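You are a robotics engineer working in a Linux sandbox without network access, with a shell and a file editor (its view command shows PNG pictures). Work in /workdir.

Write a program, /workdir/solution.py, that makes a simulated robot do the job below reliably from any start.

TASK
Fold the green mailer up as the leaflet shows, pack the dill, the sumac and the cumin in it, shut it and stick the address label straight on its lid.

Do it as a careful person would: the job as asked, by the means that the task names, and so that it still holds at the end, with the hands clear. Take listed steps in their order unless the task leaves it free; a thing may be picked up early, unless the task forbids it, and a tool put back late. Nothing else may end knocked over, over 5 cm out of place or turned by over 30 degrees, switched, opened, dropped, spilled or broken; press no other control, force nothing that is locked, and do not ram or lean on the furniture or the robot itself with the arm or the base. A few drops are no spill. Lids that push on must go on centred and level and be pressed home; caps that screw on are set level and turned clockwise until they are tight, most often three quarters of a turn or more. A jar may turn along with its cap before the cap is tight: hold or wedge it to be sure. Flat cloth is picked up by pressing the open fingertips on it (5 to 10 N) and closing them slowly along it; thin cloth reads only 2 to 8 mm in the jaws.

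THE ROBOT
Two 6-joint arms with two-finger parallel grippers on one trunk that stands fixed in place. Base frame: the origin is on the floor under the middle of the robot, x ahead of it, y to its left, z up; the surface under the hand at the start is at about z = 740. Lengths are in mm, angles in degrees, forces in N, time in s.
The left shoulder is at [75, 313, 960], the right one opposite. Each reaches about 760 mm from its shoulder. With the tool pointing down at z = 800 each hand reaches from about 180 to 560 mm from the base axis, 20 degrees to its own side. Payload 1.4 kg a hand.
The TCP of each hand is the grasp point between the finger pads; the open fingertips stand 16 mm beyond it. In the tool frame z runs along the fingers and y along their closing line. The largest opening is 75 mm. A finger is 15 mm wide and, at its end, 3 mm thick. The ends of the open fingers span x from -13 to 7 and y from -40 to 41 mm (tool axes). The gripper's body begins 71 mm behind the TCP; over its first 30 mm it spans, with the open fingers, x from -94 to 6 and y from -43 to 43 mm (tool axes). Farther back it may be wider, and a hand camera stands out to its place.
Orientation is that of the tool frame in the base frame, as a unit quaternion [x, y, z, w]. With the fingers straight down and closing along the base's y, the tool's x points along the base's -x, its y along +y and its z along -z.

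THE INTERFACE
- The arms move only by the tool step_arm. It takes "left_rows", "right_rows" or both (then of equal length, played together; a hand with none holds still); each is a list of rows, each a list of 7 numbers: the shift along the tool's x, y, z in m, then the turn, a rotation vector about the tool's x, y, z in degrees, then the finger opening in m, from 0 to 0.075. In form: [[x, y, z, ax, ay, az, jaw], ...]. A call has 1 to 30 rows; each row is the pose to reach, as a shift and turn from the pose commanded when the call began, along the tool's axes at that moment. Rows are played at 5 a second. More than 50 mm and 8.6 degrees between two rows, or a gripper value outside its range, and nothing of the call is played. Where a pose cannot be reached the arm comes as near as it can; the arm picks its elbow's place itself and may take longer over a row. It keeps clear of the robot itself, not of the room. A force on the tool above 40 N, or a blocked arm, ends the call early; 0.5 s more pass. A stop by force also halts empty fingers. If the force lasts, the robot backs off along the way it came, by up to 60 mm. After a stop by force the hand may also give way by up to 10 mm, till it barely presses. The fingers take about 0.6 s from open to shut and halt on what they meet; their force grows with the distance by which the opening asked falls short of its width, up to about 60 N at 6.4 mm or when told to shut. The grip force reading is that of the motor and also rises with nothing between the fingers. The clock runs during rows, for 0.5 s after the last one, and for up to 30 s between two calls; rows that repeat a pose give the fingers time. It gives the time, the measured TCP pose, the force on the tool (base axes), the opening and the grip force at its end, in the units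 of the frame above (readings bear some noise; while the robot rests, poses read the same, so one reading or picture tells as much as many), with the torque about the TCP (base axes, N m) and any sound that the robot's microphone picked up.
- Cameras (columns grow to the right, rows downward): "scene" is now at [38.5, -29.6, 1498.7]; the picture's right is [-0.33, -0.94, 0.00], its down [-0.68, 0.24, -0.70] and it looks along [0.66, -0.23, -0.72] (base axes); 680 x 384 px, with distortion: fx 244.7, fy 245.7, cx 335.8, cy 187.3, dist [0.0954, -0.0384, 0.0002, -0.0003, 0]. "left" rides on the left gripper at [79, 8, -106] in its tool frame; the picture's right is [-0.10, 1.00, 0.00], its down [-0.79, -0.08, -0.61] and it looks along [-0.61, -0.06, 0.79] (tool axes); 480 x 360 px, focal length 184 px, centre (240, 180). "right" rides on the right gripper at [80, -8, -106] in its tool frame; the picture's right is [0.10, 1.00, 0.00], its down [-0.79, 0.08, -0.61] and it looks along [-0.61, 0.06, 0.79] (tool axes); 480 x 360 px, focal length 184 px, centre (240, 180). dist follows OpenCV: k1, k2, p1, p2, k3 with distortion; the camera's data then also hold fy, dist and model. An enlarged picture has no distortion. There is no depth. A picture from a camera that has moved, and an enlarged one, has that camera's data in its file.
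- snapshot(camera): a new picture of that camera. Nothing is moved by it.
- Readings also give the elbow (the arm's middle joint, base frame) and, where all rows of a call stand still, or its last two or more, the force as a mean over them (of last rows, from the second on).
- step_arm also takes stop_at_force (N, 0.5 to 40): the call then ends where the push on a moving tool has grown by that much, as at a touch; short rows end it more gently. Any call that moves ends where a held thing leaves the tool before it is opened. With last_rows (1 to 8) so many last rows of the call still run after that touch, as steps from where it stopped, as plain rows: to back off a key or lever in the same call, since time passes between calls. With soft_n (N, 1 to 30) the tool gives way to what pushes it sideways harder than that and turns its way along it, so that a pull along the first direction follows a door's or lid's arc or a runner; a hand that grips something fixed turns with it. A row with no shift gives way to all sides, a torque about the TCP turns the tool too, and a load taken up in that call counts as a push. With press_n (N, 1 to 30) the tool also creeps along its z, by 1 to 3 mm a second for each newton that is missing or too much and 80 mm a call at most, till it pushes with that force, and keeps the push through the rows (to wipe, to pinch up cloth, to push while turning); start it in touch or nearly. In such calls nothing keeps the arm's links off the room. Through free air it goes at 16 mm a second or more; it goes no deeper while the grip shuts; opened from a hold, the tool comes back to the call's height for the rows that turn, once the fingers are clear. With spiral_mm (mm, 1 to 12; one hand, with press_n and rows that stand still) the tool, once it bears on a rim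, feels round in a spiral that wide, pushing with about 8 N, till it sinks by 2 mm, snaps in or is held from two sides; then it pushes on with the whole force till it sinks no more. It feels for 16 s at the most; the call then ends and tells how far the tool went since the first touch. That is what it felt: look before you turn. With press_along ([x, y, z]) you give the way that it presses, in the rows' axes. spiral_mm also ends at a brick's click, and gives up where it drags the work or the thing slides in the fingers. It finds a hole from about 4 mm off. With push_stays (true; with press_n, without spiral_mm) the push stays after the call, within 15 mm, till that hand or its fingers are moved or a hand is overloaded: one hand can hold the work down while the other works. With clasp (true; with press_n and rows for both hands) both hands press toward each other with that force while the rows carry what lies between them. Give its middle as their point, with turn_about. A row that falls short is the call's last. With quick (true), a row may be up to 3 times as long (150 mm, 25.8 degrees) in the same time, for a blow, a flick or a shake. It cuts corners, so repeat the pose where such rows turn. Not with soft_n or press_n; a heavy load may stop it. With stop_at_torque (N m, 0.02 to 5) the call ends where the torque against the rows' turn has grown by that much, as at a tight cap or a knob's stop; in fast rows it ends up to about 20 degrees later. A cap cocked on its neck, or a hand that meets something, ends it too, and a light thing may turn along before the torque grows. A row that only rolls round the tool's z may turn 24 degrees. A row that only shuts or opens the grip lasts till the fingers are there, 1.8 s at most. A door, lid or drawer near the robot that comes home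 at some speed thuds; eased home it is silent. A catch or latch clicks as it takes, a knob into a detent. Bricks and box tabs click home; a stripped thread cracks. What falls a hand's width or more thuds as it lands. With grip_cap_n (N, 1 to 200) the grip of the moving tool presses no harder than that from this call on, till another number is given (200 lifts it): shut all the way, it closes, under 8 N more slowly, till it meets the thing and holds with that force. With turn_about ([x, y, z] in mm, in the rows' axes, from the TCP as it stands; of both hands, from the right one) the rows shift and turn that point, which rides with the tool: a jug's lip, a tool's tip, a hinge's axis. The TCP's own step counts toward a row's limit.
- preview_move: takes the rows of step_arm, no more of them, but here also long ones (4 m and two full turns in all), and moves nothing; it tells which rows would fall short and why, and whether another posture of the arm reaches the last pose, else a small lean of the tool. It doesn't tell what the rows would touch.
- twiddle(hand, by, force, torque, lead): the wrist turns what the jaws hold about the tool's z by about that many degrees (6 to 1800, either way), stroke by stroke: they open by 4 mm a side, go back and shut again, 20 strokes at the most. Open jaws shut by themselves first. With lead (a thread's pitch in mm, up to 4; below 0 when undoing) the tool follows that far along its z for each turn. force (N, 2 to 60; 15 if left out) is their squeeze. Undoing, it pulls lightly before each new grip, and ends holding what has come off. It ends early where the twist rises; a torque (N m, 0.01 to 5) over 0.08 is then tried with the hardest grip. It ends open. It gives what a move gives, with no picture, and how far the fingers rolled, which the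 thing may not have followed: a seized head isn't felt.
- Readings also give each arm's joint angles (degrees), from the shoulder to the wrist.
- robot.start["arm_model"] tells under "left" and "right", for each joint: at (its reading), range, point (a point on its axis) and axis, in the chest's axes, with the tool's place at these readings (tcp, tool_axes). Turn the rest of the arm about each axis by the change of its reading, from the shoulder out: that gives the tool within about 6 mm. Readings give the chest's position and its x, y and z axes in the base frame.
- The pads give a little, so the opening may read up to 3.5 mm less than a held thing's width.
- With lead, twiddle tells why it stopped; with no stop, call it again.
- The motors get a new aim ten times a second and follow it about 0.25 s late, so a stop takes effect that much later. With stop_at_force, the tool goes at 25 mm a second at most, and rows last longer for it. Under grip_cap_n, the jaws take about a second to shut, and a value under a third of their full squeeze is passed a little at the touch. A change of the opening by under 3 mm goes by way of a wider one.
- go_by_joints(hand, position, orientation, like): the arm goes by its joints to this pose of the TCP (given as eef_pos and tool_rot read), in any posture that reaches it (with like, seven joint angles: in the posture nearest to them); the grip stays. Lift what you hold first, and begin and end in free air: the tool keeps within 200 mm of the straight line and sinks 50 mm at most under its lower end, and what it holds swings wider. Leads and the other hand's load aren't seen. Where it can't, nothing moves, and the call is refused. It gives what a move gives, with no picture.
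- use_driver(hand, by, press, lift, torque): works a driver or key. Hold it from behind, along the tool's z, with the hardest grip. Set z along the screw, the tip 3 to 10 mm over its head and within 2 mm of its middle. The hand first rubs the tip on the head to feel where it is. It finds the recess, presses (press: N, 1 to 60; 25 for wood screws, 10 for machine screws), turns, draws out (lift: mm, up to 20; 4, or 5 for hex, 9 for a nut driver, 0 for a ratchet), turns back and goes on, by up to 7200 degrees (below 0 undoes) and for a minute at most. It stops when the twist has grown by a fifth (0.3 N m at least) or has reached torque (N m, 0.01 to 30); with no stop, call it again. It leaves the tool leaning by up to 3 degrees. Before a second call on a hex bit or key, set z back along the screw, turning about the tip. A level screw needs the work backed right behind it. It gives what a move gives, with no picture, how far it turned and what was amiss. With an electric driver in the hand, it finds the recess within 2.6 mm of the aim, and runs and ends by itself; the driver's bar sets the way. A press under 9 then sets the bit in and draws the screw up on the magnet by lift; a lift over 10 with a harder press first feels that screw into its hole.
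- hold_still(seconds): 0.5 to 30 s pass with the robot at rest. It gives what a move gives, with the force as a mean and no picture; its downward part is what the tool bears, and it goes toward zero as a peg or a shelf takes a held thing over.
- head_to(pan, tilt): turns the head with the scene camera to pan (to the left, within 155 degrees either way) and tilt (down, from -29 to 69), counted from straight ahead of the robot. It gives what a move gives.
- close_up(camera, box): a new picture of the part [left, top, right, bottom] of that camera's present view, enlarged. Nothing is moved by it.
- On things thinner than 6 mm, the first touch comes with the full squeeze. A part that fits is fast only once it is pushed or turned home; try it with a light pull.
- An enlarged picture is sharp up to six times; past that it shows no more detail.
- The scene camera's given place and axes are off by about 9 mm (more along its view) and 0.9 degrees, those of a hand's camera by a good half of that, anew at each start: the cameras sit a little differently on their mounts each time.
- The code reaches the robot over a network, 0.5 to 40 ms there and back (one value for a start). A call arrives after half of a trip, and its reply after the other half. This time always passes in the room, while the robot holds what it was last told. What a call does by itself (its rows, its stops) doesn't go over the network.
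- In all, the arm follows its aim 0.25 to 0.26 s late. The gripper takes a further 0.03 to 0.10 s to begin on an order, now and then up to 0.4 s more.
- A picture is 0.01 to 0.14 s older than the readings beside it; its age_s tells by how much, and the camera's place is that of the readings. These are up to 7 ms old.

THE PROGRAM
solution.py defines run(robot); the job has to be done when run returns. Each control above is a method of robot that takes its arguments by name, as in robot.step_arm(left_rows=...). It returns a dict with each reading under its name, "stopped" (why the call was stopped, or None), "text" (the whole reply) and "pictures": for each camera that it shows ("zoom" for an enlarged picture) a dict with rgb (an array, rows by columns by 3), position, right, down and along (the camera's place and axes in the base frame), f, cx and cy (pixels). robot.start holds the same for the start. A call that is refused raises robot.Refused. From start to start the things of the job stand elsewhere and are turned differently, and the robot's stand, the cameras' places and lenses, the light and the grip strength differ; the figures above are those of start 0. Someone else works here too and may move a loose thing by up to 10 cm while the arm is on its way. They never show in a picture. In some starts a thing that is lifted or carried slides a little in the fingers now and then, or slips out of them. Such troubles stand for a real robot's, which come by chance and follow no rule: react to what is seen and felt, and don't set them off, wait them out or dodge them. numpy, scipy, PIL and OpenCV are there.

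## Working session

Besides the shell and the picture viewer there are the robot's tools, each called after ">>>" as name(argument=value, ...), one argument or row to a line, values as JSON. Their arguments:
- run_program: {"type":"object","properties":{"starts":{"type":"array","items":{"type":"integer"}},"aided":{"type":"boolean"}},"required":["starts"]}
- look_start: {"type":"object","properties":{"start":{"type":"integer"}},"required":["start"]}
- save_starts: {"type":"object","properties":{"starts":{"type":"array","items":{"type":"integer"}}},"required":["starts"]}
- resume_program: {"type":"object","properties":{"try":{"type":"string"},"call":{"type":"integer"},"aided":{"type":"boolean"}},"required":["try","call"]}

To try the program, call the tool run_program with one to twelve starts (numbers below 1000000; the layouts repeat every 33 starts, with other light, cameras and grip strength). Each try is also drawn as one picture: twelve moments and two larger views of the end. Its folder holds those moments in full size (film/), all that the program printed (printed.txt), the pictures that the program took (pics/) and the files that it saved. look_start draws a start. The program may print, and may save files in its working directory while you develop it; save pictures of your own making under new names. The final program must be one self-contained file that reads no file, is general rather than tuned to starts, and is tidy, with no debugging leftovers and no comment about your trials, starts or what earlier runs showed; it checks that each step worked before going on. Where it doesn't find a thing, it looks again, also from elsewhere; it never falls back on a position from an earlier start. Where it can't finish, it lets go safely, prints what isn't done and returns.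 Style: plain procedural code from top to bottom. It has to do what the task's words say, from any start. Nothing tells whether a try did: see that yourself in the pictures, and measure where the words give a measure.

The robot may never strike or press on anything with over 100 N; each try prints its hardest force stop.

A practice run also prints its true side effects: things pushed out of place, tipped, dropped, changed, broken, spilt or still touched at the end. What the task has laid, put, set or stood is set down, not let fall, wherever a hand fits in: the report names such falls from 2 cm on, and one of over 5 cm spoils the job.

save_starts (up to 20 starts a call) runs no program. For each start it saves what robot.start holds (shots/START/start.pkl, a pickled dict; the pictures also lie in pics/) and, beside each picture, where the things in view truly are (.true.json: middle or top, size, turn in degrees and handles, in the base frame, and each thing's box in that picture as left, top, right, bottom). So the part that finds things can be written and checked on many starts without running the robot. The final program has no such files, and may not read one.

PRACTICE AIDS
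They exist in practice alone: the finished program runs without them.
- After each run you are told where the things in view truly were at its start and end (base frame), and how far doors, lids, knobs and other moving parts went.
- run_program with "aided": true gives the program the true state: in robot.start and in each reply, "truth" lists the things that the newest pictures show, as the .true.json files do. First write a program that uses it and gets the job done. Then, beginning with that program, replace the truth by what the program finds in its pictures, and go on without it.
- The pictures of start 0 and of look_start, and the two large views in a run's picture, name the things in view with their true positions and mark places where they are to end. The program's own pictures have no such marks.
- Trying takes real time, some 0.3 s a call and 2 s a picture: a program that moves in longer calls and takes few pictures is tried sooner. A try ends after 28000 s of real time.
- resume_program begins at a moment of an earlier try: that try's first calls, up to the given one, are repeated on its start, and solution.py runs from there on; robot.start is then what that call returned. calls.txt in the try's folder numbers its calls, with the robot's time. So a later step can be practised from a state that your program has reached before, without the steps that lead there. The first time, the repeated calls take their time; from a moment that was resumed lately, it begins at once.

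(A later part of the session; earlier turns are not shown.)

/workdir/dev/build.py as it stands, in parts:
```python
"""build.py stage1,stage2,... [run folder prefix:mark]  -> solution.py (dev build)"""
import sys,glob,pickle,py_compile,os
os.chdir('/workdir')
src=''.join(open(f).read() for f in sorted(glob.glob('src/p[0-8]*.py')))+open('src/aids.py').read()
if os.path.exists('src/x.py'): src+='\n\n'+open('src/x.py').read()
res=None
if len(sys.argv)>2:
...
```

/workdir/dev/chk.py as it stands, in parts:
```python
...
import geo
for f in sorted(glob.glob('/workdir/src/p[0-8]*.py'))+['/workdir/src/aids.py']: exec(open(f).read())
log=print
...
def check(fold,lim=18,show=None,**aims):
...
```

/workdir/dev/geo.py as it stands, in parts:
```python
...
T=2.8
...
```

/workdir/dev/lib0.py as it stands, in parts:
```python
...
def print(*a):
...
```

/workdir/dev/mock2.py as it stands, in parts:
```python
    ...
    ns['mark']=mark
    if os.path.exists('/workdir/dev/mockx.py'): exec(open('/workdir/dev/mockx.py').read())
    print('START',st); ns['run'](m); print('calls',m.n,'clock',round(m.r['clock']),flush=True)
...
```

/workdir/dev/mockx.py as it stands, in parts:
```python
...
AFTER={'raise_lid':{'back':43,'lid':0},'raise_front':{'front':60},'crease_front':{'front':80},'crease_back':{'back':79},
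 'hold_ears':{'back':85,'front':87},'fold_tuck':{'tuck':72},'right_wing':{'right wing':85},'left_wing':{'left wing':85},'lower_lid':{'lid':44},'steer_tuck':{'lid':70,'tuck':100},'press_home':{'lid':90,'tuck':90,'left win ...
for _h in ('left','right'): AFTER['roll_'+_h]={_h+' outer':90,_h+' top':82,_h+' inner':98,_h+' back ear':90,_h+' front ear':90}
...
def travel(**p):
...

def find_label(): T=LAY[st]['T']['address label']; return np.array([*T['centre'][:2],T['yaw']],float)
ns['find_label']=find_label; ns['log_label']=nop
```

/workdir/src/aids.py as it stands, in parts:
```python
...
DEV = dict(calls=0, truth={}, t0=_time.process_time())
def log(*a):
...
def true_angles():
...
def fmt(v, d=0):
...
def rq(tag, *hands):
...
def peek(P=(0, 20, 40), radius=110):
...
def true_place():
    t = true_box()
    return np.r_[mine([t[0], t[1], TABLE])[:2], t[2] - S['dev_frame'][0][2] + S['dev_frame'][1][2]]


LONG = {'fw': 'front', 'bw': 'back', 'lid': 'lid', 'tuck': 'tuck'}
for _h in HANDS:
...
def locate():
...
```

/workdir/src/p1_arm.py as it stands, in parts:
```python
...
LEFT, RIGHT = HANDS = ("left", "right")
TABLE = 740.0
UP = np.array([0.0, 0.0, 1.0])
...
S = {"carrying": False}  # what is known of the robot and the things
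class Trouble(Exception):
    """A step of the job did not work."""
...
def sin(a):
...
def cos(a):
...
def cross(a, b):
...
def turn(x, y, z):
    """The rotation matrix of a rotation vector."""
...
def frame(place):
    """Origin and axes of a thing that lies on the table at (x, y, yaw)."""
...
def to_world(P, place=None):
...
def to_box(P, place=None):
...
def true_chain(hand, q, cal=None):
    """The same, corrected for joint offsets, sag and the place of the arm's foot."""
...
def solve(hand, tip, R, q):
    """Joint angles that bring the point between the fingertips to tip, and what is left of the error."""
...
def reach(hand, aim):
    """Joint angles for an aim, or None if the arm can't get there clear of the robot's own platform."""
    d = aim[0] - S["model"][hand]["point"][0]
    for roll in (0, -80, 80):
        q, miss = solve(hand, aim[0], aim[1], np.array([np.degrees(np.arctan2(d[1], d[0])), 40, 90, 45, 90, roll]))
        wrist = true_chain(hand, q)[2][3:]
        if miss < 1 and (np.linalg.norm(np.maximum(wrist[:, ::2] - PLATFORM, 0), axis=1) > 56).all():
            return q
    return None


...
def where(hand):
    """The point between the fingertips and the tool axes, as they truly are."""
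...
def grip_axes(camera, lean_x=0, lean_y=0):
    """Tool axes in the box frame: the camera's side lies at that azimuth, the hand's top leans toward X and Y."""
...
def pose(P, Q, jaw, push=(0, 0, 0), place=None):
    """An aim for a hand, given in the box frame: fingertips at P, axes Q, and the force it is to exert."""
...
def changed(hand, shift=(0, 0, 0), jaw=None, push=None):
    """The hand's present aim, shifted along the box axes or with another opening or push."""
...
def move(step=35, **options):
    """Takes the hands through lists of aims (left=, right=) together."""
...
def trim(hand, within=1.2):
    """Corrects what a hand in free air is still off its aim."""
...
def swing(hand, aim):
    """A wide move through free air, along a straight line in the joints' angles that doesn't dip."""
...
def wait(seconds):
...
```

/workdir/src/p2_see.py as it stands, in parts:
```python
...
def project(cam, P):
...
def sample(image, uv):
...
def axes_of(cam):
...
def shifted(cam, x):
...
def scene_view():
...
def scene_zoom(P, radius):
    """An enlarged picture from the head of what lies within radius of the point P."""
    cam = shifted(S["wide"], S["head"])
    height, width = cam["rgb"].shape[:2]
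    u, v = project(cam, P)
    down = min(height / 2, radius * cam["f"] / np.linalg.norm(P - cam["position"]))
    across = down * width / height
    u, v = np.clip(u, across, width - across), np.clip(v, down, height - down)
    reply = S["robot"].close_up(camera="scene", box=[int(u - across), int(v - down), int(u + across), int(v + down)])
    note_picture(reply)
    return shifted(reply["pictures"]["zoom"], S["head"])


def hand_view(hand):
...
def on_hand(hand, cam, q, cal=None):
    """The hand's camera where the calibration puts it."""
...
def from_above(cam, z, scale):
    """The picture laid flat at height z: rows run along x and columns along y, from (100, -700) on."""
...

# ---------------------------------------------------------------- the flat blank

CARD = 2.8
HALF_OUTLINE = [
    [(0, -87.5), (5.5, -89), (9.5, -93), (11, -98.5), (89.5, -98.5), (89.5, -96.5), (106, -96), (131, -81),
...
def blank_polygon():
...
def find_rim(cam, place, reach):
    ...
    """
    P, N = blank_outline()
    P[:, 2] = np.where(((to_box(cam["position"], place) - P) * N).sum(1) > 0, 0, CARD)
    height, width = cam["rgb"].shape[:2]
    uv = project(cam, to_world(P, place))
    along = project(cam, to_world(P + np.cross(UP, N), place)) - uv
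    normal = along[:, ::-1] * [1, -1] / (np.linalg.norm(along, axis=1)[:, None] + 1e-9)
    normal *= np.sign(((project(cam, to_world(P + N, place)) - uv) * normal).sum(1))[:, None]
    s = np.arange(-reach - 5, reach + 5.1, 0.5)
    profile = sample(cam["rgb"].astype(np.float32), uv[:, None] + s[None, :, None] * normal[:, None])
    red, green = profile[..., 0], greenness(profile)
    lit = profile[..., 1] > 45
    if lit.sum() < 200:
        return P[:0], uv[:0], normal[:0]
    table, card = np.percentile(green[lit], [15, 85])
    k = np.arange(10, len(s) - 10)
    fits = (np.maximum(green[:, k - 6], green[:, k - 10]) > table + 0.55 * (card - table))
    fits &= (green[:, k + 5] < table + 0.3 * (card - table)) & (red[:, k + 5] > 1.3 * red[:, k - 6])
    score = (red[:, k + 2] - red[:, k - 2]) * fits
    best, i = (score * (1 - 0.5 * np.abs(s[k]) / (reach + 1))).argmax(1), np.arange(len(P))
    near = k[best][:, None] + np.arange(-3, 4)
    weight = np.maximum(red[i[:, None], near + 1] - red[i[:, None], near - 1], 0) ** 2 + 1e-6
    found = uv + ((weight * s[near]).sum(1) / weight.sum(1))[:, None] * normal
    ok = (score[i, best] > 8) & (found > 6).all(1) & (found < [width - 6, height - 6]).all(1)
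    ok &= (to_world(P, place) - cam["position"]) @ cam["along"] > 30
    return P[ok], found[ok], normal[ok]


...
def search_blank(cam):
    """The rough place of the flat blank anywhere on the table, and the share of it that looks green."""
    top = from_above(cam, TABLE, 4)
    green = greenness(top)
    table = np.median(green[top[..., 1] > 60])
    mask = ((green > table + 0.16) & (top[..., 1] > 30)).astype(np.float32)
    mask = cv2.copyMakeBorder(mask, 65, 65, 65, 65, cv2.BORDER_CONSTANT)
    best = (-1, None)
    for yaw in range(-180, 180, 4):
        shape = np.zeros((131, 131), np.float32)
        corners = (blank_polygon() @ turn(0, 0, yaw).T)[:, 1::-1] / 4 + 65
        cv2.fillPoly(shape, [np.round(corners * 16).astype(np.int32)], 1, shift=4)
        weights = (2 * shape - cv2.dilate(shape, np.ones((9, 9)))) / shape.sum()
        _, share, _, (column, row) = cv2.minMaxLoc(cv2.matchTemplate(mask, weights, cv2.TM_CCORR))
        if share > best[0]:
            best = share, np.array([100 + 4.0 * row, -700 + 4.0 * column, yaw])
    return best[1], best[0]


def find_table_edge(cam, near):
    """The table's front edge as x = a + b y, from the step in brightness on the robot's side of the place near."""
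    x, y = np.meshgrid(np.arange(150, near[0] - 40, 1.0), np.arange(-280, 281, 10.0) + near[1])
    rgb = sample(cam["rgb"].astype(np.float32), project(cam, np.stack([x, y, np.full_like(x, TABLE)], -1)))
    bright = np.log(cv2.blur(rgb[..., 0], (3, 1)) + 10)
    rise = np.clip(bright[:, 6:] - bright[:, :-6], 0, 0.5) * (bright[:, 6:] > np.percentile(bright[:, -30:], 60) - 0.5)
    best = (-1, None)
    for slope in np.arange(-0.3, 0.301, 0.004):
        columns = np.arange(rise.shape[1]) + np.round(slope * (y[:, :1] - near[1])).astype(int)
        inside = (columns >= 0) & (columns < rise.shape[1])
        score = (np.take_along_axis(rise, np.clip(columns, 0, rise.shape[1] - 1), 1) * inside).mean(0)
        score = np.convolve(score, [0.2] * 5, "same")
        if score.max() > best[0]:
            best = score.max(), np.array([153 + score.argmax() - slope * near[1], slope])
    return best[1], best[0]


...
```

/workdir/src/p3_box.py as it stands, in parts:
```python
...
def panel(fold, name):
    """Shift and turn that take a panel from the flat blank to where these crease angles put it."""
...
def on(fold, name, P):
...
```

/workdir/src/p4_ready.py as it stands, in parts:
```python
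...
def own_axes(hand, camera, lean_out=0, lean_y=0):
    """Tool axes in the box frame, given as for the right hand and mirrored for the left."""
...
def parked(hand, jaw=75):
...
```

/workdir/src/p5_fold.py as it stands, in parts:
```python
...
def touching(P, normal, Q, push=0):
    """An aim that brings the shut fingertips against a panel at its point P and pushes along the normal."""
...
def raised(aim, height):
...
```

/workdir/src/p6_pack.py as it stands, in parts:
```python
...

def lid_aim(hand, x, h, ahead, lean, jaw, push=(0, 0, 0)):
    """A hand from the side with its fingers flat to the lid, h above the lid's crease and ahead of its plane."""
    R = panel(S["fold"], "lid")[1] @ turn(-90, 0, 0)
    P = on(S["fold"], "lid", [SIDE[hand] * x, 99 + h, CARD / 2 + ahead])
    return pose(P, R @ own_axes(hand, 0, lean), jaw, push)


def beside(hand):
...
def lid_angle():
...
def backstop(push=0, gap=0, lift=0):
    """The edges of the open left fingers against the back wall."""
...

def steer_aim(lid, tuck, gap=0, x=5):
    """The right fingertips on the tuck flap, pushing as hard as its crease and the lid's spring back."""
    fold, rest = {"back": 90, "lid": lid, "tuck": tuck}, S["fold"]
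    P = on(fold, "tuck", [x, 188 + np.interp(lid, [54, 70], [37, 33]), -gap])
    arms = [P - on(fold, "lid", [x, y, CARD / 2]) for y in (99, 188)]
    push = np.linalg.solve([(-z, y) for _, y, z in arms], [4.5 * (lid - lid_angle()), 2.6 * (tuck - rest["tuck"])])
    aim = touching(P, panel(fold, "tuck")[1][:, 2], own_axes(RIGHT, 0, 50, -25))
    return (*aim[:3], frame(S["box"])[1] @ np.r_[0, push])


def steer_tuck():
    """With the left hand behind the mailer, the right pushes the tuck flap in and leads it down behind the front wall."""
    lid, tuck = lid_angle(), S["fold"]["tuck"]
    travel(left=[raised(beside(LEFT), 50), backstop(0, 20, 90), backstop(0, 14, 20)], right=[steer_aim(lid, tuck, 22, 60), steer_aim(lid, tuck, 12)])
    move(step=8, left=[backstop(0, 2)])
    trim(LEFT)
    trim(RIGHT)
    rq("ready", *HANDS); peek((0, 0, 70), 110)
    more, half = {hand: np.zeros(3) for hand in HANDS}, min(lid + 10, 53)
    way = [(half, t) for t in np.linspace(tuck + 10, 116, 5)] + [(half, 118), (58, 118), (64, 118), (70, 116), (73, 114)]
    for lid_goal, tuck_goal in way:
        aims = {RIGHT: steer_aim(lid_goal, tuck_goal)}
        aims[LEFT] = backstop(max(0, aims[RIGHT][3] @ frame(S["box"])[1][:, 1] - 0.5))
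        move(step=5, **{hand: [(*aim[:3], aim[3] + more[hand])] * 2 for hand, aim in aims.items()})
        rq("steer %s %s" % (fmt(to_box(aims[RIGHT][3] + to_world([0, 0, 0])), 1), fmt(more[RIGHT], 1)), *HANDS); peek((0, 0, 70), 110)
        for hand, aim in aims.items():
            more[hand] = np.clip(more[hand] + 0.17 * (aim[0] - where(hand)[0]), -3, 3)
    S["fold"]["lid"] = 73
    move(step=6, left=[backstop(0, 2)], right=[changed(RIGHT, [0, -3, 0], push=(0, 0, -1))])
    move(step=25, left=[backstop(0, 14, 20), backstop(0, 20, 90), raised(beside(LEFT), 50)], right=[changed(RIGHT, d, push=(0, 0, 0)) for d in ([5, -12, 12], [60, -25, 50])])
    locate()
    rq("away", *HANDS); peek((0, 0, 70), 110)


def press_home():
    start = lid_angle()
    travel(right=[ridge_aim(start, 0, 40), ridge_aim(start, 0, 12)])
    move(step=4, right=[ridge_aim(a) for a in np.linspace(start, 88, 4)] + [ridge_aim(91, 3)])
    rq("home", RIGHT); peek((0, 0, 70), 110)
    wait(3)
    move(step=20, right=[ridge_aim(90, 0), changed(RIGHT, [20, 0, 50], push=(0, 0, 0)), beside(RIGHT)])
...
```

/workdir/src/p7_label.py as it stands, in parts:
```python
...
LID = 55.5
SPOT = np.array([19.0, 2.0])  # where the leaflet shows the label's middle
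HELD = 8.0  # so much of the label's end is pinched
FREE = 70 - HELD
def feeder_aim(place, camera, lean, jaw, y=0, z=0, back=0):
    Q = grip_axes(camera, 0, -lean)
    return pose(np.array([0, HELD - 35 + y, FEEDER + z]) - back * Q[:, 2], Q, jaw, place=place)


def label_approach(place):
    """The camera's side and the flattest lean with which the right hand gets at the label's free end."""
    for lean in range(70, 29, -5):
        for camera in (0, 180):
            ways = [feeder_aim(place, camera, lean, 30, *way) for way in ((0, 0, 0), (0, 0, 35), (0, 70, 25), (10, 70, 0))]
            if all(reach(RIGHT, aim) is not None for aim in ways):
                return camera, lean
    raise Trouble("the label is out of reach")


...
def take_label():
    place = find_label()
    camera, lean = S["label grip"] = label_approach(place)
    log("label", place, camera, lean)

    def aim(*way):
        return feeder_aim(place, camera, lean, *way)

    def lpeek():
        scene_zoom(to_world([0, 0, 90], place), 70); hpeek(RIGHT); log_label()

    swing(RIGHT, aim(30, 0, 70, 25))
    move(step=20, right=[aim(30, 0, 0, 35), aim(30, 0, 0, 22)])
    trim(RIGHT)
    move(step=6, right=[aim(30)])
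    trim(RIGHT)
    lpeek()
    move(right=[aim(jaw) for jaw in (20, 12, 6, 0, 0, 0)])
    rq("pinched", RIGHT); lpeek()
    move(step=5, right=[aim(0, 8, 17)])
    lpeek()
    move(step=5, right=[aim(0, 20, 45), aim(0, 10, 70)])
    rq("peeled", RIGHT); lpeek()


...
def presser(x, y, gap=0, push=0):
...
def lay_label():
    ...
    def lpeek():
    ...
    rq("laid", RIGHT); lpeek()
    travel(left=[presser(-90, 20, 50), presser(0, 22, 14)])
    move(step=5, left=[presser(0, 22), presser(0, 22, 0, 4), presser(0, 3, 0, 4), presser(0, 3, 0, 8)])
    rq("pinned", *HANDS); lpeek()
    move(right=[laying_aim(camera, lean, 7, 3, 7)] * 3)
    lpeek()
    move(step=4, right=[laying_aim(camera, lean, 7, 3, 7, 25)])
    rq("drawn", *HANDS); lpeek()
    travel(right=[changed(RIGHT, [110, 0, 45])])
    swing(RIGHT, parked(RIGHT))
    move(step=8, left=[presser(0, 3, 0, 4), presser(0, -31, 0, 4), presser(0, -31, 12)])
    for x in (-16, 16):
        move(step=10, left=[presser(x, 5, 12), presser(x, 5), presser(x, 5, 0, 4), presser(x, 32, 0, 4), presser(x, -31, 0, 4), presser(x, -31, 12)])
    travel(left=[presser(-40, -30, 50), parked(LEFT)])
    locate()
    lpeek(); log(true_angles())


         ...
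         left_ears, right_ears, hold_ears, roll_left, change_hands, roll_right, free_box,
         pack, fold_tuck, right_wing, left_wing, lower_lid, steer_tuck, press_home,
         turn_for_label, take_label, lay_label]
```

View /tmp/m.png

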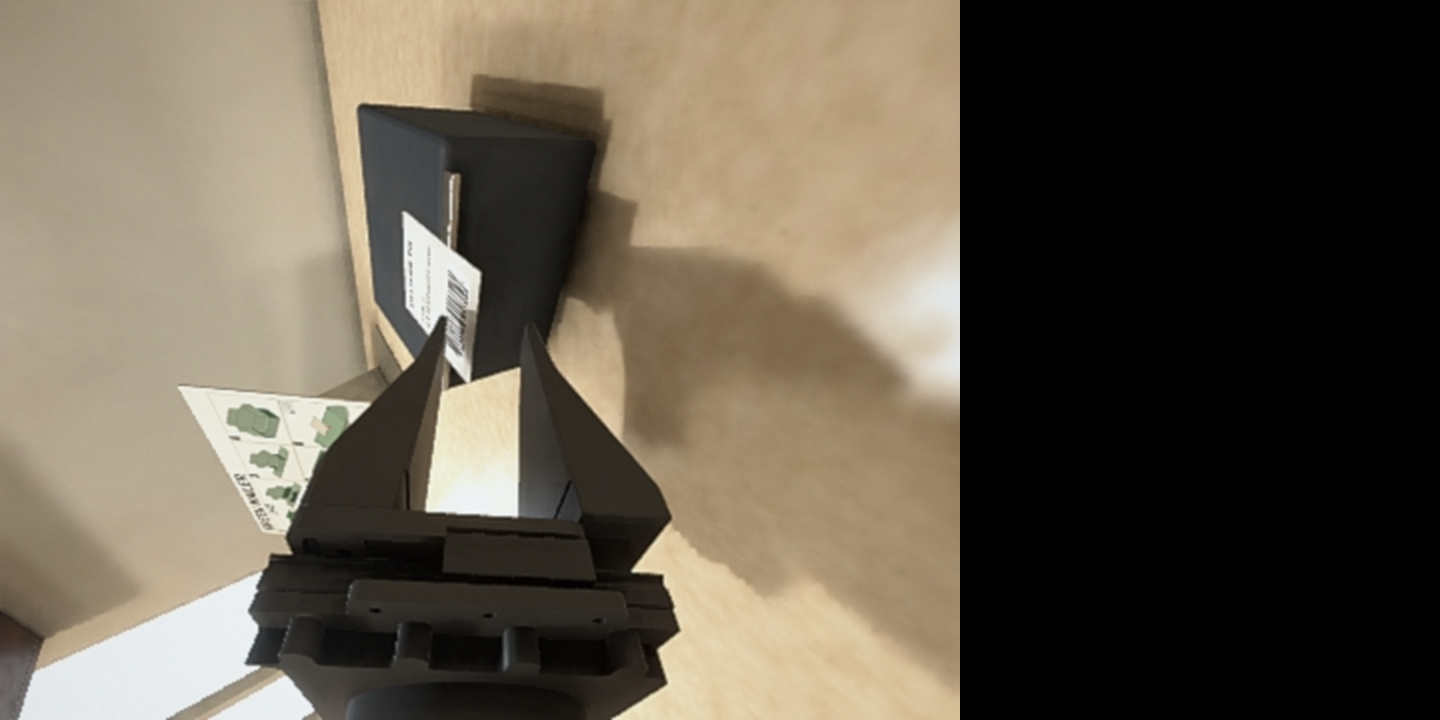

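```bash
cd /workdir && python3 - <<'E'
s=open('src/p2_see.py').read()
s=s.replace('''

# ---------------------------------------------------------------- the flat blank
''','''

def across_rim(cam, image, P, N, s):
    """Samples the image across a rim, at s pixels outward from its points P, whose outward normals are N.

    Gives the points' pixels, the rim's normals in the picture, the samples and which points are in view.
    """
    uv = project(cam, P)
    along = project(cam, P + np.cross(UP, N)) - uv
    normal = along[:, ::-1] * [1, -1] / (np.linalg.norm(along, axis=1)[:, None] + 1e-9)
    normal *= np.sign(((project(cam, P + N) - uv) * normal).sum(1))[:, None]
    seen = (uv > 6).all(1) & (uv < np.array(image.shape[1::-1]) - 6).all(1) & ((P - cam["position"]) @ cam["along"] > 30)
    return uv, normal, sample(image, uv[:, None] + s[None, :, None] * normal[:, None]), seen


def fit_rim(cam, image, rim, x, spread, reaches):
    """Fits x, so that the points of rim(x) lie where the image, scaled from 0 to 1, falls off outward.

    Gives x and the share of the rim that agrees.
    """
    x = guess = np.array(x, float)
    for reach in reaches:
        s = np.arange(-reach - 2, reach + 2.1, 0.5)
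        uv, normal, profile, seen = across_rim(cam, image, *rim(x), s)
        fall = cv2.blur(profile[:, :-6] - profile[:, 6:], (3, 1))
        best = (fall * (1 - 0.5 * np.abs(s[3:-3]) / (reach + 1))).argmax(1)
        ok = seen & (fall[np.arange(len(uv)), best] > 0.2)
        if ok.sum() < 10:
            return x, 0
        found = uv + s[3:-3][best, None] * normal

        def misfit(x):
            return ((project(cam, rim(x)[0]) - found) * normal).sum(1)[ok]

        x = least_squares(lambda x: np.r_[misfit(x), (x - guess) / spread / 2], x, loss="cauchy", f_scale=max(0.5, reach / 6)).x
    return x, (np.abs(misfit(x)) < 1.2).sum() / len(uv)


def rectangle(width, depth, count=12):
    """Points along the rim of a rectangle and their outward normals."""
    t, half = np.linspace(-0.92, 0.92, count)[:, None], np.array([width, depth, 0]) / 2
    sides = np.array([(1, 0, 0), (0, 1, 0), (-1, 0, 0), (0, -1, 0)], float)
    return np.vstack([(n + t * cross(UP, n)) * half for n in sides]), np.repeat(sides, count, 0)


def best_match(mask, polygon, yaws, border, scale=4):
    """Where a flat shape fits the mask best, as (x, y, yaw), and how well; a border around it should be empty."""
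    half = int(np.linalg.norm(polygon, axis=1).max() + border) // scale + 2
    mask, best = cv2.copyMakeBorder(mask.astype(np.float32), *[half] * 4, cv2.BORDER_CONSTANT), (None, -np.inf)
    for yaw in yaws:
        shape = np.zeros((2 * half + 1, 2 * half + 1), np.float32)
        corners = (polygon @ turn(0, 0, yaw).T)[:, 1::-1] / scale + half
        cv2.fillPoly(shape, [np.round(corners * 16).astype(np.int32)], 1, shift=4)
        weights = (2 * shape - cv2.dilate(shape, np.ones((2 * border // scale + 1,) * 2))) / shape.sum()
        _, share, _, (column, row) = cv2.minMaxLoc(cv2.matchTemplate(mask, weights, cv2.TM_CCORR))
        if share > best[1]:
            best = np.array([100.0 + scale * row, -700 + scale * column, yaw]), share
    return best


# ---------------------------------------------------------------- the flat blank
''')
a=s.index('    mask = ((green > table + 0.16)'); b=s.index('def find_table_edge')
s=s[:a]+'''    return best_match((green > table + 0.16) & (top[..., 1] > 30), blank_polygon(), range(-180, 180, 4), 16)


'''+s[b:]
a=s.index('    height, width = cam["rgb"].shape[:2]\n    uv = project(cam, to_world(P, place))'); b=s.index('    red, green = profile')
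s=s[:a]+'''    s = np.arange(-reach - 5, reach + 5.1, 0.5)
    uv, normal, profile, seen = across_rim(cam, cam["rgb"].astype(np.float32), to_world(P, place), N @ frame(place)[1].T, s)
'''+s[b:]
s=s.replace('''    ok = (score[i, best] > 8) & (found > 6).all(1) & (found < [width - 6, height - 6]).all(1)
    ok &= (to_world(P, place) - cam["position"]) @ cam["along"] > 30
''','''    ok = seen & (score[i, best] > 8)
''')
open('src/p2_see.py','w').write(s)

open('src/p3_things.py','w').write('''

# ---------------------------------------------------------------- finding the label

FEEDER = 75.0  # the label's height over the table
LABEL = np.array([(25, 35, 0), (-25, 35, 0), (-25, -35, 0), (25, -35, 0)], float)


def paper(cam, P, size):
    """How much like white paper each pixel is near the point P, with print up to size across wiped out."""
    pixels = size * cam["f"] / np.linalg.norm(P - cam["position"])
    light = cv2.GaussianBlur(cam["rgb"].astype(np.float32).min(2), (0, 0), 0.6)
    light = cv2.morphologyEx(light, cv2.MORPH_CLOSE, np.ones((int(pixels) | 1,) * 2))
    white = np.percentile(sample(light, project(cam, P + rectangle(24, 24)[0])[None]), 70)
    return np.clip(light / (white + 1), 0, 1)


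def label_rim(x):
    """The label's rim on the feeder, for x = (x, y, yaw, height)."""
    P, N = rectangle(50, 70)
    return to_world(P + x[3] * UP, x), N @ frame(x)[1].T


def search_label(cam):
    """The rough place of the white label on the front of its dark feeder, and how well that fits."""
    light = from_above(cam, TABLE + FEEDER, 2).min(2)
    light = np.clip(cv2.morphologyEx(light, cv2.MORPH_CLOSE, np.ones((3, 3))) / np.percentile(light[50:250], 80), 0, 1)
    return best_match(light - 0.25, LABEL, range(-140, -39, 5), 12, 2)


def see_label():
    """The label's place on its feeder as (x, y, yaw, height), seen from the head."""
    place, share = search_label(scene_view())
    zoom = scene_zoom(to_world([0, 0, FEEDER], place), 70)
    x, agree = fit_rim(zoom, paper(zoom, to_world([0, 0, FEEDER], place), 3), label_rim, [*place, FEEDER], [20, 20, 20, 0.01], (16, 8, 3))
    if agree < 0.5:
        raise Trouble("the label was not found")
    return x
''')
E
cat > /tmp/l1.py <<'E'
exec(open('/workdir/dev/chk.py').read())
import json
from PIL import Image
def load(f):
    c={k:(np.array(v) if isinstance(v,list) else v) for k,v in json.load(open(f[:-4]+'.json')).items()}; c['rgb']=np.array(Image.open(f).convert('RGB')); return c
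def state(run,mark):
    st,tr=pickle.loads(zlib.decompress(base64.b64decode(pickle.load(open('/workdir/runs/%s/mark_%s.pkl'%(run,mark),'rb'))[1]))); S.update(st); DEV['truth']=tr
E
cat /tmp/l1.py > dev/vis.py
cat > /tmp/l2.py <<'E'
exec(open('/workdir/dev/vis.py').read())
L=pickle.load(open('/workdir/dev/layouts.pkl','rb'))
for k in range(33):
    cam=pickle.load(open('/workdir/shots/%d/start.pkl'%k,'rb'))['pictures']['scene']; T=L[k]['T']['address label']
    p,sh=search_label(cam); e=p-[*T['centre'][:2],T['yaw']]
    print(k,e.round(),round(sh,2),end=' | ')
state('056_start27','take_label')
p,sh=search_label(shifted(load('/workdir/runs/056_start27/pics/485_scene.png'),S['head'])); print(p,sh)
z=shifted(load('/workdir/runs/056_start27/pics/494_zoom.png'),S['head'])
print(fit_rim(z,paper(z,to_world([0,0,75],p),3),label_rim,[*p,75],[20,20,20,.01],(16,8,3)))
raw=load('/workdir/runs/056_start27/pics/492_right.png'); off,ax=S['mount'][RIGHT]; R=axes_of(raw)@ax.T; pp=raw['position']-R@off
cal=S['cal'][RIGHT]; S['cal'][RIGHT]=np.zeros(21); q=solve(RIGHT,pp+16*R[:,2],R,S['q'][RIGHT])[0]; S['cal'][RIGHT]=cal
cam=on_hand(RIGHT,raw,q); p0=np.array([479.7,-333.1,-94.4,75])
x,a=fit_rim(cam,paper(cam,to_world([0,0,75],p0),3),label_rim,p0,[8,8,4,8],(14,8,4,2)); print(x,a,to_box(to_world([0,0,x[3]],x),p0))
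im=cv2.resize(cam['rgb'],None,fx=4,fy=4)
for y,c in((p0,(255,0,0)),(x,(0,255,0))):
    for u in project(cam,label_rim(y)[0]): cv2.circle(im,tuple((u*4).astype(int)),2,c,-1)
Image.fromarray(im[300:900,650:1250]).save('/tmp/m.png')
E
python3 /tmp/l2.py
```

```text
0 [-119.  911.  -32.] 0.39 | 1 [-1. -4.  1.] 0.58 | 2 [-15.   8.   0.] 0.59 | 3 [-245. -132.  -34.] 0.41 | 4 [-265.   77.  -12.] 0.35 | 5 [12. 10.  3.] 0.52 | 6 [7. 0. 2.] 0.58 | 7 [  7. -14.   4.] 0.47 | 8 [8. 5. 3.] 0.5 | 9 [325. 821. -21.] 0.38 | 10 [-6. 17.  5.] 0.39 | 11 [  0. -23.  -1.] 0.48 | 12 [ 0.  9. -3.] 0.5 | 13 [257. 882. -35.] 0.38 | 14 [ 4. 20.  1.] 0.55 | 15 [-260. 1092.  -27.] 0.51 | 16 [ 7. -4. -5.] 0.52 | 17 [18.  0.  1.] 0.61 | 18 [ 404. 1089.  -36.] 0.43 | 19 [  5. -13.   4.] 0.48 | 20 [-4. -1.  3.] 0.56 | 21 [ 1. -6.  2.] 0.59 | 22 [ 525. 1112.    8.] 0.42 | 23 [-14.   6.   2.] 0.6 | 24 [-210.   24.  -28.] 0.38 | 25 [337. 477. -30.] 0.35 | 26 [ 19. -14.   3.] 0.53 | 27 [ 4. -6. -1.] 0.57 | 28 [-8. -7. -2.] 0.56 | 29 [-327. 1107.  -37.] 0.41 | 30 [-10.   9.  -1.] 0.48 | 31 [-224. 1012.   29.] 0.38 | 32 [-10.  -4.   4.] 0.5 | [ 478. -330.  -95.] 0.6039335131645203
(array([ 479. , -330.2,  -94.7,   75. ]), np.float64(0.6041666666666666))
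[ 477.6 -334.6  -93.3   83. ] 0.8958333333333334 [ 1.6 -2.  83. ]
```

View /tmp/m.png

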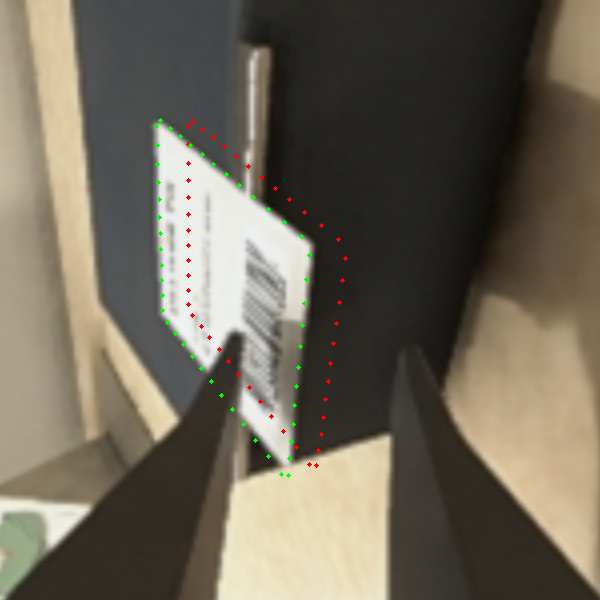

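```bash
cd /workdir && cat > /tmp/l3.py <<'E'
exec(open('/tmp/l2.py').read().split("L=pickle")[0]); state('056_start27','take_label')
for n in (492,495):
    raw=load('/workdir/runs/056_start27/pics/%d_right.png'%n); off,ax=S['mount'][RIGHT]; R=axes_of(raw)@ax.T; pp=raw['position']-R@off
    cal=S['cal'][RIGHT]; S['cal'][RIGHT]=np.zeros(21); q=solve(RIGHT,pp+16*R[:,2],R,S['q'][RIGHT])[0]; S['cal'][RIGHT]=cal
    cam=on_hand(RIGHT,raw,q); p0=np.array([479.7,-333.1,-94.4,75]); p,Q=true_chain(RIGHT,q)[:2]
    print(q,'tip in label frame',to_box(p+16*Q[:,2],p0),cal)
    print('tips px',4*project(cam,p+np.array([[5.8,-15,15.3],[5.8,15,15.3],[5.8,0,15.3]])@Q.T)-[650,300])
    for sp in ([8,8,4,8],):
        x,a=fit_rim(cam,paper(cam,to_world([0,0,75],p0),3),label_rim,p0,sp,(14,8,4,2)); print(x,a); print((to_world(LABEL+x[3]*UP,x)-p)@Q)
E
python3 /tmp/l3.py
```

```text
[  8.8  28.3 163.6 -73.4 101.3 -84.3] tip in label frame [ -2.2 -29.1  73.3] [-0.3  0.1  0.4  2.3 -0.6  1.  17.1 -5.9 -1.9 -0.3 -0.6 -0.  -3.  -1.4  2.   0.3  0.1 -0.1  0.3  0.3  0.5]
tips px [[243.7 333. ]
 [403.  347. ]
 [323.8 340. ]]
[ 477.6 -334.6  -93.3   83. ] 0.8958333333333334
[[ 28.4 -39.1  65.6]
 [-21.6 -38.7  65. ]
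 [-20.6  -4.4   4. ]
 [ 29.4  -4.8   4.6]]
[  8.5  27.7 163.7 -73.1 101.  -84.5] tip in label frame [ -1.8 -28.5  75.7] [-0.3  0.1  0.4  2.3 -0.6  1.  17.1 -5.9 -1.9 -0.3 -0.6 -0.  -3.  -1.4  2.   0.3  0.1 -0.1  0.3  0.3  0.5]
tips px [[243.7 333. ]
 [403.  347. ]
 [323.8 340. ]]
[ 482.  -333.9  -91.8   82.3] 0.7291666666666666
[[ 26.2 -38.4  71. ]
 [-23.7 -37.3  69.5]
 [-21.1  -3.3   8.4]
 [ 28.9  -4.4   9.9]]
```

```bash
cd /workdir && python3 - <<'E'
s=open('src/p6_pack.py').read()
a=s.index('def steer_aim')
new='''def steer_aim(lid, tuck, gap=0, x=5):
    """The right hand's front finger on the tuck flap, pushing as hard as that springs back; its rear finger is over the lid."""
    fold, jaw = {"back": 90, "lid": lid, "tuck": tuck}, 44
    P = on(fold, "tuck", [x, 188 + np.interp(lid, [52, 70], [33, 27]), -gap])
    normal, Q = panel(fold, "tuck")[1][:, 2], own_axes(RIGHT, 0, 50, -25)
    push = 0.075 * (tuck - S["fold"]["tuck"]) * normal + np.interp(lid, [52, 70], [0, 2.5]) * panel(fold, "lid")[1][:, 2]
    tip, R = touching(P, normal, Q)[:2]
    return tip + (jaw / 2 + 3) * frame(S["box"])[1] @ [0, cos(25), sin(25)], R, jaw, frame(S["box"])[1] @ push


def home_aim(gap=0, push=0):
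    """Both right fingertips on the shut lid."""
    return pose([5, -21, LID + 5 + gap], own_axes(RIGHT, 0, 50, 0), 36, -push * UP)


def shut():
    """With the left hand behind the mailer, the right pushes the tuck flap in behind the front wall and the lid home."""
    lid, tuck = lid_angle(), S["fold"]["tuck"]
    travel(left=[raised(beside(LEFT), 50), backstop(0, 20, 90), backstop(0, 14, 20)], right=[steer_aim(lid, tuck, 22, 60), steer_aim(lid, tuck, 12)])
    move(step=8, left=[backstop(0, 2)])
    trim(LEFT)
    trim(RIGHT)
    rq("ready", *HANDS); peek((0, 0, 70), 110)
    more, half, away = {hand: np.zeros(3) for hand in HANDS}, min(lid + 9, 51), frame(S["box"])[1][:, 1]
    way = [(half, t) for t in np.linspace(tuck + 10, 116, 5)] + [(52, 118), (58, 118), (64, 118), (71, 116)]
    for lid_goal, tuck_goal in way:
        aims = {RIGHT: steer_aim(lid_goal, tuck_goal)}
        aims[LEFT] = backstop(max(0, aims[RIGHT][3] @ away - 0.7))
        move(step=5, **{hand: [(*aim[:3], aim[3] + more[hand])] * 2 for hand, aim in aims.items()})
        rq("steer %s" % fmt(more[RIGHT], 1), *HANDS); peek((0, 0, 70), 110)
        for hand, aim in aims.items():
            more[hand] = np.clip(more[hand] + 0.17 * (aim[0] - where(hand)[0]), -3, 3)
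    move(step=4, left=[backstop(0, 3)], right=[changed(RIGHT, [0, -7, 0], push=(0, -1, -3)), pose([5, -26, LID + 7], own_axes(RIGHT, 0, 50, -3), 44, -5 * UP)])
    rq("down", *HANDS); peek((0, 0, 70), 110)
    move(step=25, left=[backstop(0, 14, 20), backstop(0, 20, 90), raised(beside(LEFT), 50)])
    move(step=4, right=[home_aim(0, 9)])
    wait(5)
    rq("home", RIGHT); peek((0, 0, 70), 110)
    move(step=20, right=[home_aim(), home_aim(40), beside(RIGHT)])
    locate()
    rq("free", RIGHT); peek((0, 0, 60), 110); log(true_angles())
    wait(10); peek((0, 0, 60), 110); log(true_angles())
'''
s=s[:a]+new
s=s.replace('''def lid_aim(''','''LID = 55.5  # the height of the shut mailer


def lid_aim(''')
open('src/p6_pack.py','w').write(s)
s=open('src/p7_label.py').read()
s=s.replace("FEEDER = 75.0  # the label's height over the table\nLID = 55.5\n","").replace("HELD = 8.0","HELD = 11.0")
s=s.replace("steer_tuck, press_home","shut").replace("range(70, 29, -5)","range(60, 29, -5)")
s=s.replace("FEEDER + z])","place[3] + 1 + z])")
a=s.index('    swing(RIGHT, aim(30, 0, 70, 25))'); b=s.index('    move(right=[aim(jaw) for')
s=s[:a]+'''    swing(RIGHT, aim(30, 0, 70, 25))
    for back, reaches in ((35, (24, 14, 8, 4, 2)), (16, (10, 5, 3))):
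        move(step=15, right=[aim(30, 0, 0, back)] * 2)
        cam = hand_view(RIGHT)[0]
        place, agree = fit_rim(cam, paper(cam, to_world(place[3] * UP, place), 3), label_rim, place, [8, 8, 4, 8], reaches)
        log("seen", place, agree)
    move(step=6, right=[aim(30, 0, 0, 14), aim(30)])
    trim(RIGHT)
    lpeek()
'''+s[b:]
s=s.replace("    travel(right=[changed(RIGHT, [110, 0, 45])])\n    swing(RIGHT, parked(RIGHT))","    swing(RIGHT, raised(beside(RIGHT), 30))")
s=s.replace("travel(left=[presser(-40, -30, 50), parked(LEFT)])","travel(left=[presser(-40, -30, 50), parked(LEFT)], right=[parked(RIGHT)])")
open('src/p7_label.py','w').write(s)
s=open('src/aids.py').read()
s=s.replace("S['dev_frame'][1][2]]\n\n\ndef log_label","S['dev_frame'][1][2], FEEDER]\n\n\ndef log_label")
open('src/aids.py','w').write(s)
s=open('src/p1_arm.py').read().replace("> 56).all()","> 62).all()"); open('src/p1_arm.py','w').write(s)
s=open('dev/mockx.py').read()
s=s.replace("'steer_tuck':{'lid':70,'tuck':100},'press_home'","'shut'").replace("T['yaw']],float)","T['yaw'],75],float)")
s+="ns['hand_view']=lambda h:(None,None); ns['paper']=nop; ns['fit_rim']=lambda c,i,r,x,*a:(x,1)\n"
open('dev/mockx.py','w').write(s)
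E
cat > /tmp/c7.py <<'E'
exec(open('/workdir/dev/chk.py').read())
F={'back':90,'front':87,'lid':44,'tuck':70}
for h in HANDS: F.update({h+' outer':90,h+' top':82,h+' inner':98,h+' back ear':90,h+' front ear':90,h+' wing':87})
S['fold']=dict(F)
S['box']=np.array([410,20,-90.])
for lid,t in ((44,70),(51,80),(51,98),(52,118),(58,118),(64,118),(71,116)):
    F.update(lid=lid,tuck=t); a=steer_aim(lid,t); print(lid,t,to_box(a[0]),a[3],[x for x in check(F,lim=14,left=backstop(),right=a).split(', ') if x[0]=='R'])
E
python3 /tmp/c7.py; python3 dev/build.py all; python3 dev/mock2.py 27 2>&1 | cut -c1-170 | tail -14
```

```text
44 70 [  5.  -24.9 119.9] [0. 0. 0.] ['Rtipp-tuck 1', 'Rtipm-lid 11']
51 80 [  5.  -28.7 103.1] [ 0.5  0.  -0.6] ['Rtipp-tuck 1', 'Rtipm-lid 6', 'Rfinm-lid 12', 'Rfinm-tuck 12']
51 98 [  5.  -22.   95.2] [ 1.8  0.  -1.1] ['Rtipp-tuck 1', 'Rtipm-lid 4', 'Rfinm-lid 10', 'Rfinm-tuck 12']
52 118 [  5.  -12.   87.7] [ 3.5  0.  -0.6] ['Rtipp-tuck 0', 'Rtipm-lid 6', 'Rfinm-lid 11', 'Rfinp-tuck 12']
58 118 [  5.  -13.7  81.1] [ 3.1  0.  -1. ] ['Rtipp-tuck 0', 'Rtipm-lid 5', 'Rfinp-tuck 11', 'Rfinm-lid 12']
64 118 [  5.  -14.7  74.3] [ 2.9  0.  -1.4] ['Rtipp-tuck 0', 'Rtipm-lid 3', 'Rfinp-tuck 9', 'Rfinm-lid 12', 'Rtipp-fw 14']
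71 116 [  5.  -16.3  66.1] [ 2.6  0.  -1.9] ['Rtipp-tuck -0', 'Rtipm-lid 1', 'Rtipp-fw 7', 'Rfinp-tuck 8', 'Rfinp-lid 10', 'Rfinp-fw 13']
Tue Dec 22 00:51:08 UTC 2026
  -- pack 154 369
  -- fold_tuck 166 393
  -- right_wing 180 416
  -- left_wing 194 439
call 200 card (-0.8, 'Rfinm', 'tuck') row 0/3
  -- lower_lid 200 459
  -- shut 216 503
  -- turn_for_label 221 510
  -- take_label 228 524
call 237 card (2.4, 'Rtipp', 'tuck') row 0/16
call 237 arms -17 wrist wrist row 4
call 237 hands (-20.7, 'Lbody', 'Rfinm') row 5
  -- lay_label 241 558
calls 241 clock 558
```

```bash
cd /workdir && python3 - <<'E'
s=open('src/p7_label.py').read()
s=s.replace("    swing(RIGHT, raised(beside(RIGHT), 30))","    travel(right=[pose([x, -55, LID + z], grip_axes(camera, 0, -slant), 7) for x, z, slant in ((80, 25, lean - 10), (170, 60, 30))])")
s=s.replace("travel(left=[presser(-40, -30, 50), parked(LEFT)], right=[parked(RIGHT)])","travel(left=[presser(-40, -30, 50), parked(LEFT)])\n    swing(RIGHT, parked(RIGHT))")
open('src/p7_label.py','w').write(s)
E
python3 dev/build.py all; python3 dev/mock2.py 27 18 2>&1 | cut -c1-170 | grep -E "call 2[2-9]|calls|TROU|UNRE"; python3 dev/build.py fold_tuck.. 046_start27:pack
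```

```text
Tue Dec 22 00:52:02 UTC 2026
calls 242 clock 558
calls 218 clock 506
UNREACH right [180. -20. 175.] [   5.8   56.9   31.4   86.    55.8 -100.2] 77.3
TROUBLE a pose is out of the right arm's reach
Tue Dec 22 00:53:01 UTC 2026
resume try 046_start27 call 273
```

>>> resume_program(
  try="046_start27",
  call=273,
  aided=true,
)

```text
start 27: the program ran to its end; ended at 696 s after 200 calls; force stops 0; side effects: none; picture: runs/057_start27/film.png
truly, at the start (base frame, mm): green mailer middle [412.0, 40.0, 741.0], turned -95.0 degrees; dill middle [583.0, 469.0, 759.0], turned 109.0 degrees; green mailer inside top [416.0, 40.0, 743.0], turned -95.0 degrees; sumac middle [503.0, 441.0, 759.0], turned 109.0 degrees; cumin middle [422.0, 414.0, 759.0], turned 109.0 degrees; address label middle [474.0, -328.0, 815.0], turned -94.0 degrees; label feeder middle [521.0, -331.0, 777.0], turned -94.0 degrees; green mailer right inner wall middle [397.0, -138.0, 741.0], turned to 0.0 degrees (shut 90.0, open 0.0); green mailer right wall top middle [399.0, -109.0, 741.0], turned to -0.0 degrees (shut 90.0, open 0.0); white parcel board middle [503.0, 441.0, 744.0], turned 109.0 degrees; green mailer right outer wall middle [402.0, -79.0, 741.0], turned to -0.0 degrees (shut 90.0, open 0.0); green mailer right front ear middle [332.0, -63.0, 741.0], turned to -0.0 degrees (shut 90.0, open 0.0); green mailer right back ear middle [474.0, -75.0, 741.0], turned to 0.0 degrees (shut 90.0, open 0.0)
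truly, at the end (base frame, mm): green mailer middle [383.0, 31.0, 741.0], turned -85.0 degrees; dill middle [395.0, -13.0, 754.0], turned 35.0 degrees; green mailer inside top [387.0, 31.0, 743.0], turned -85.0 degrees; sumac middle [388.0, 31.0, 754.0], turned 37.0 degrees; cumin middle [386.0, 78.0, 754.0], turned 36.0 degrees; address label middle [395.0, 14.0, 796.0], turned -85.0 degrees; label feeder middle [522.0, -331.0, 777.0], turned -94.0 degrees; white parcel board middle [503.0, 441.0, 744.0], turned 109.0 degrees; green mailer left wall top middle [376.0, 120.0, 795.0], turned to 82.2 degrees (shut 90.0, open 0.0); green mailer left front ear middle [349.0, 118.0, 767.0], turned to 89.4 degrees (shut 90.0, open 0.0); green mailer left outer wall middle [375.0, 124.0, 768.0], turned to 89.5 degrees (shut 90.0, open 0.0); green mailer left inner wall middle [376.0, 117.0, 770.0], turned to 97.0 degrees (shut 90.0, open 0.0); green mailer left lid wing middle [377.0, 113.0, 774.0], turned to 88.8 degrees (shut 90.0, open 0.0); green mailer right wall top middle [391.0, -59.0, 795.0], turned to 80.4 degrees (shut 90.0, open 0.0); green mailer right front ear middle [364.0, -61.0, 767.0], turned to 89.4 degrees (shut 90.0, open 0.0); green mailer right outer wall middle [391.0, -63.0, 768.0], turned to 89.5 degrees (shut 90.0, open 0.0)
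truly, parts that move: green mailer right inner wall turns from 90 (shut) to 0 (open) degrees: 0 at the start, 0 to 98.8 on the way, 98.7 at the end; green mailer right wall top turns from 90 (shut) to 0 (open) degrees: -0 at the start, -0 to 80.4 on the way, 80.4 at the end; green mailer right outer wall turns from 90 (shut) to 0 (open) degrees: -0 at the start, -0 to 89.6 on the way, 89.5 at the end; green mailer right front ear turns from 90 (shut) to 0 (open) degrees: -0 at the start, -0 to 89.4 on the way, 89.4 at the end; green mailer right back ear turns from 90 (shut) to 0 (open) degrees: 0 at the start, 0 to 0 on the way, 0 at the end; green mailer left wall top turns from 90 (shut) to 0 (open) degrees: 82.3 at the start, 82.2 to 82.3 on the way, 82.2 at the end; green mailer left outer wall turns from 90 (shut) to 0 (open) degrees: 89.4 at the start, 89.4 to 89.5 on the way, 89.5 at the end; green mailer left lid wing turns from 90 (shut) to 0 (open) degrees: 0.1 at the start, 0.1 to 151 on the way, 88.8 at the end
```

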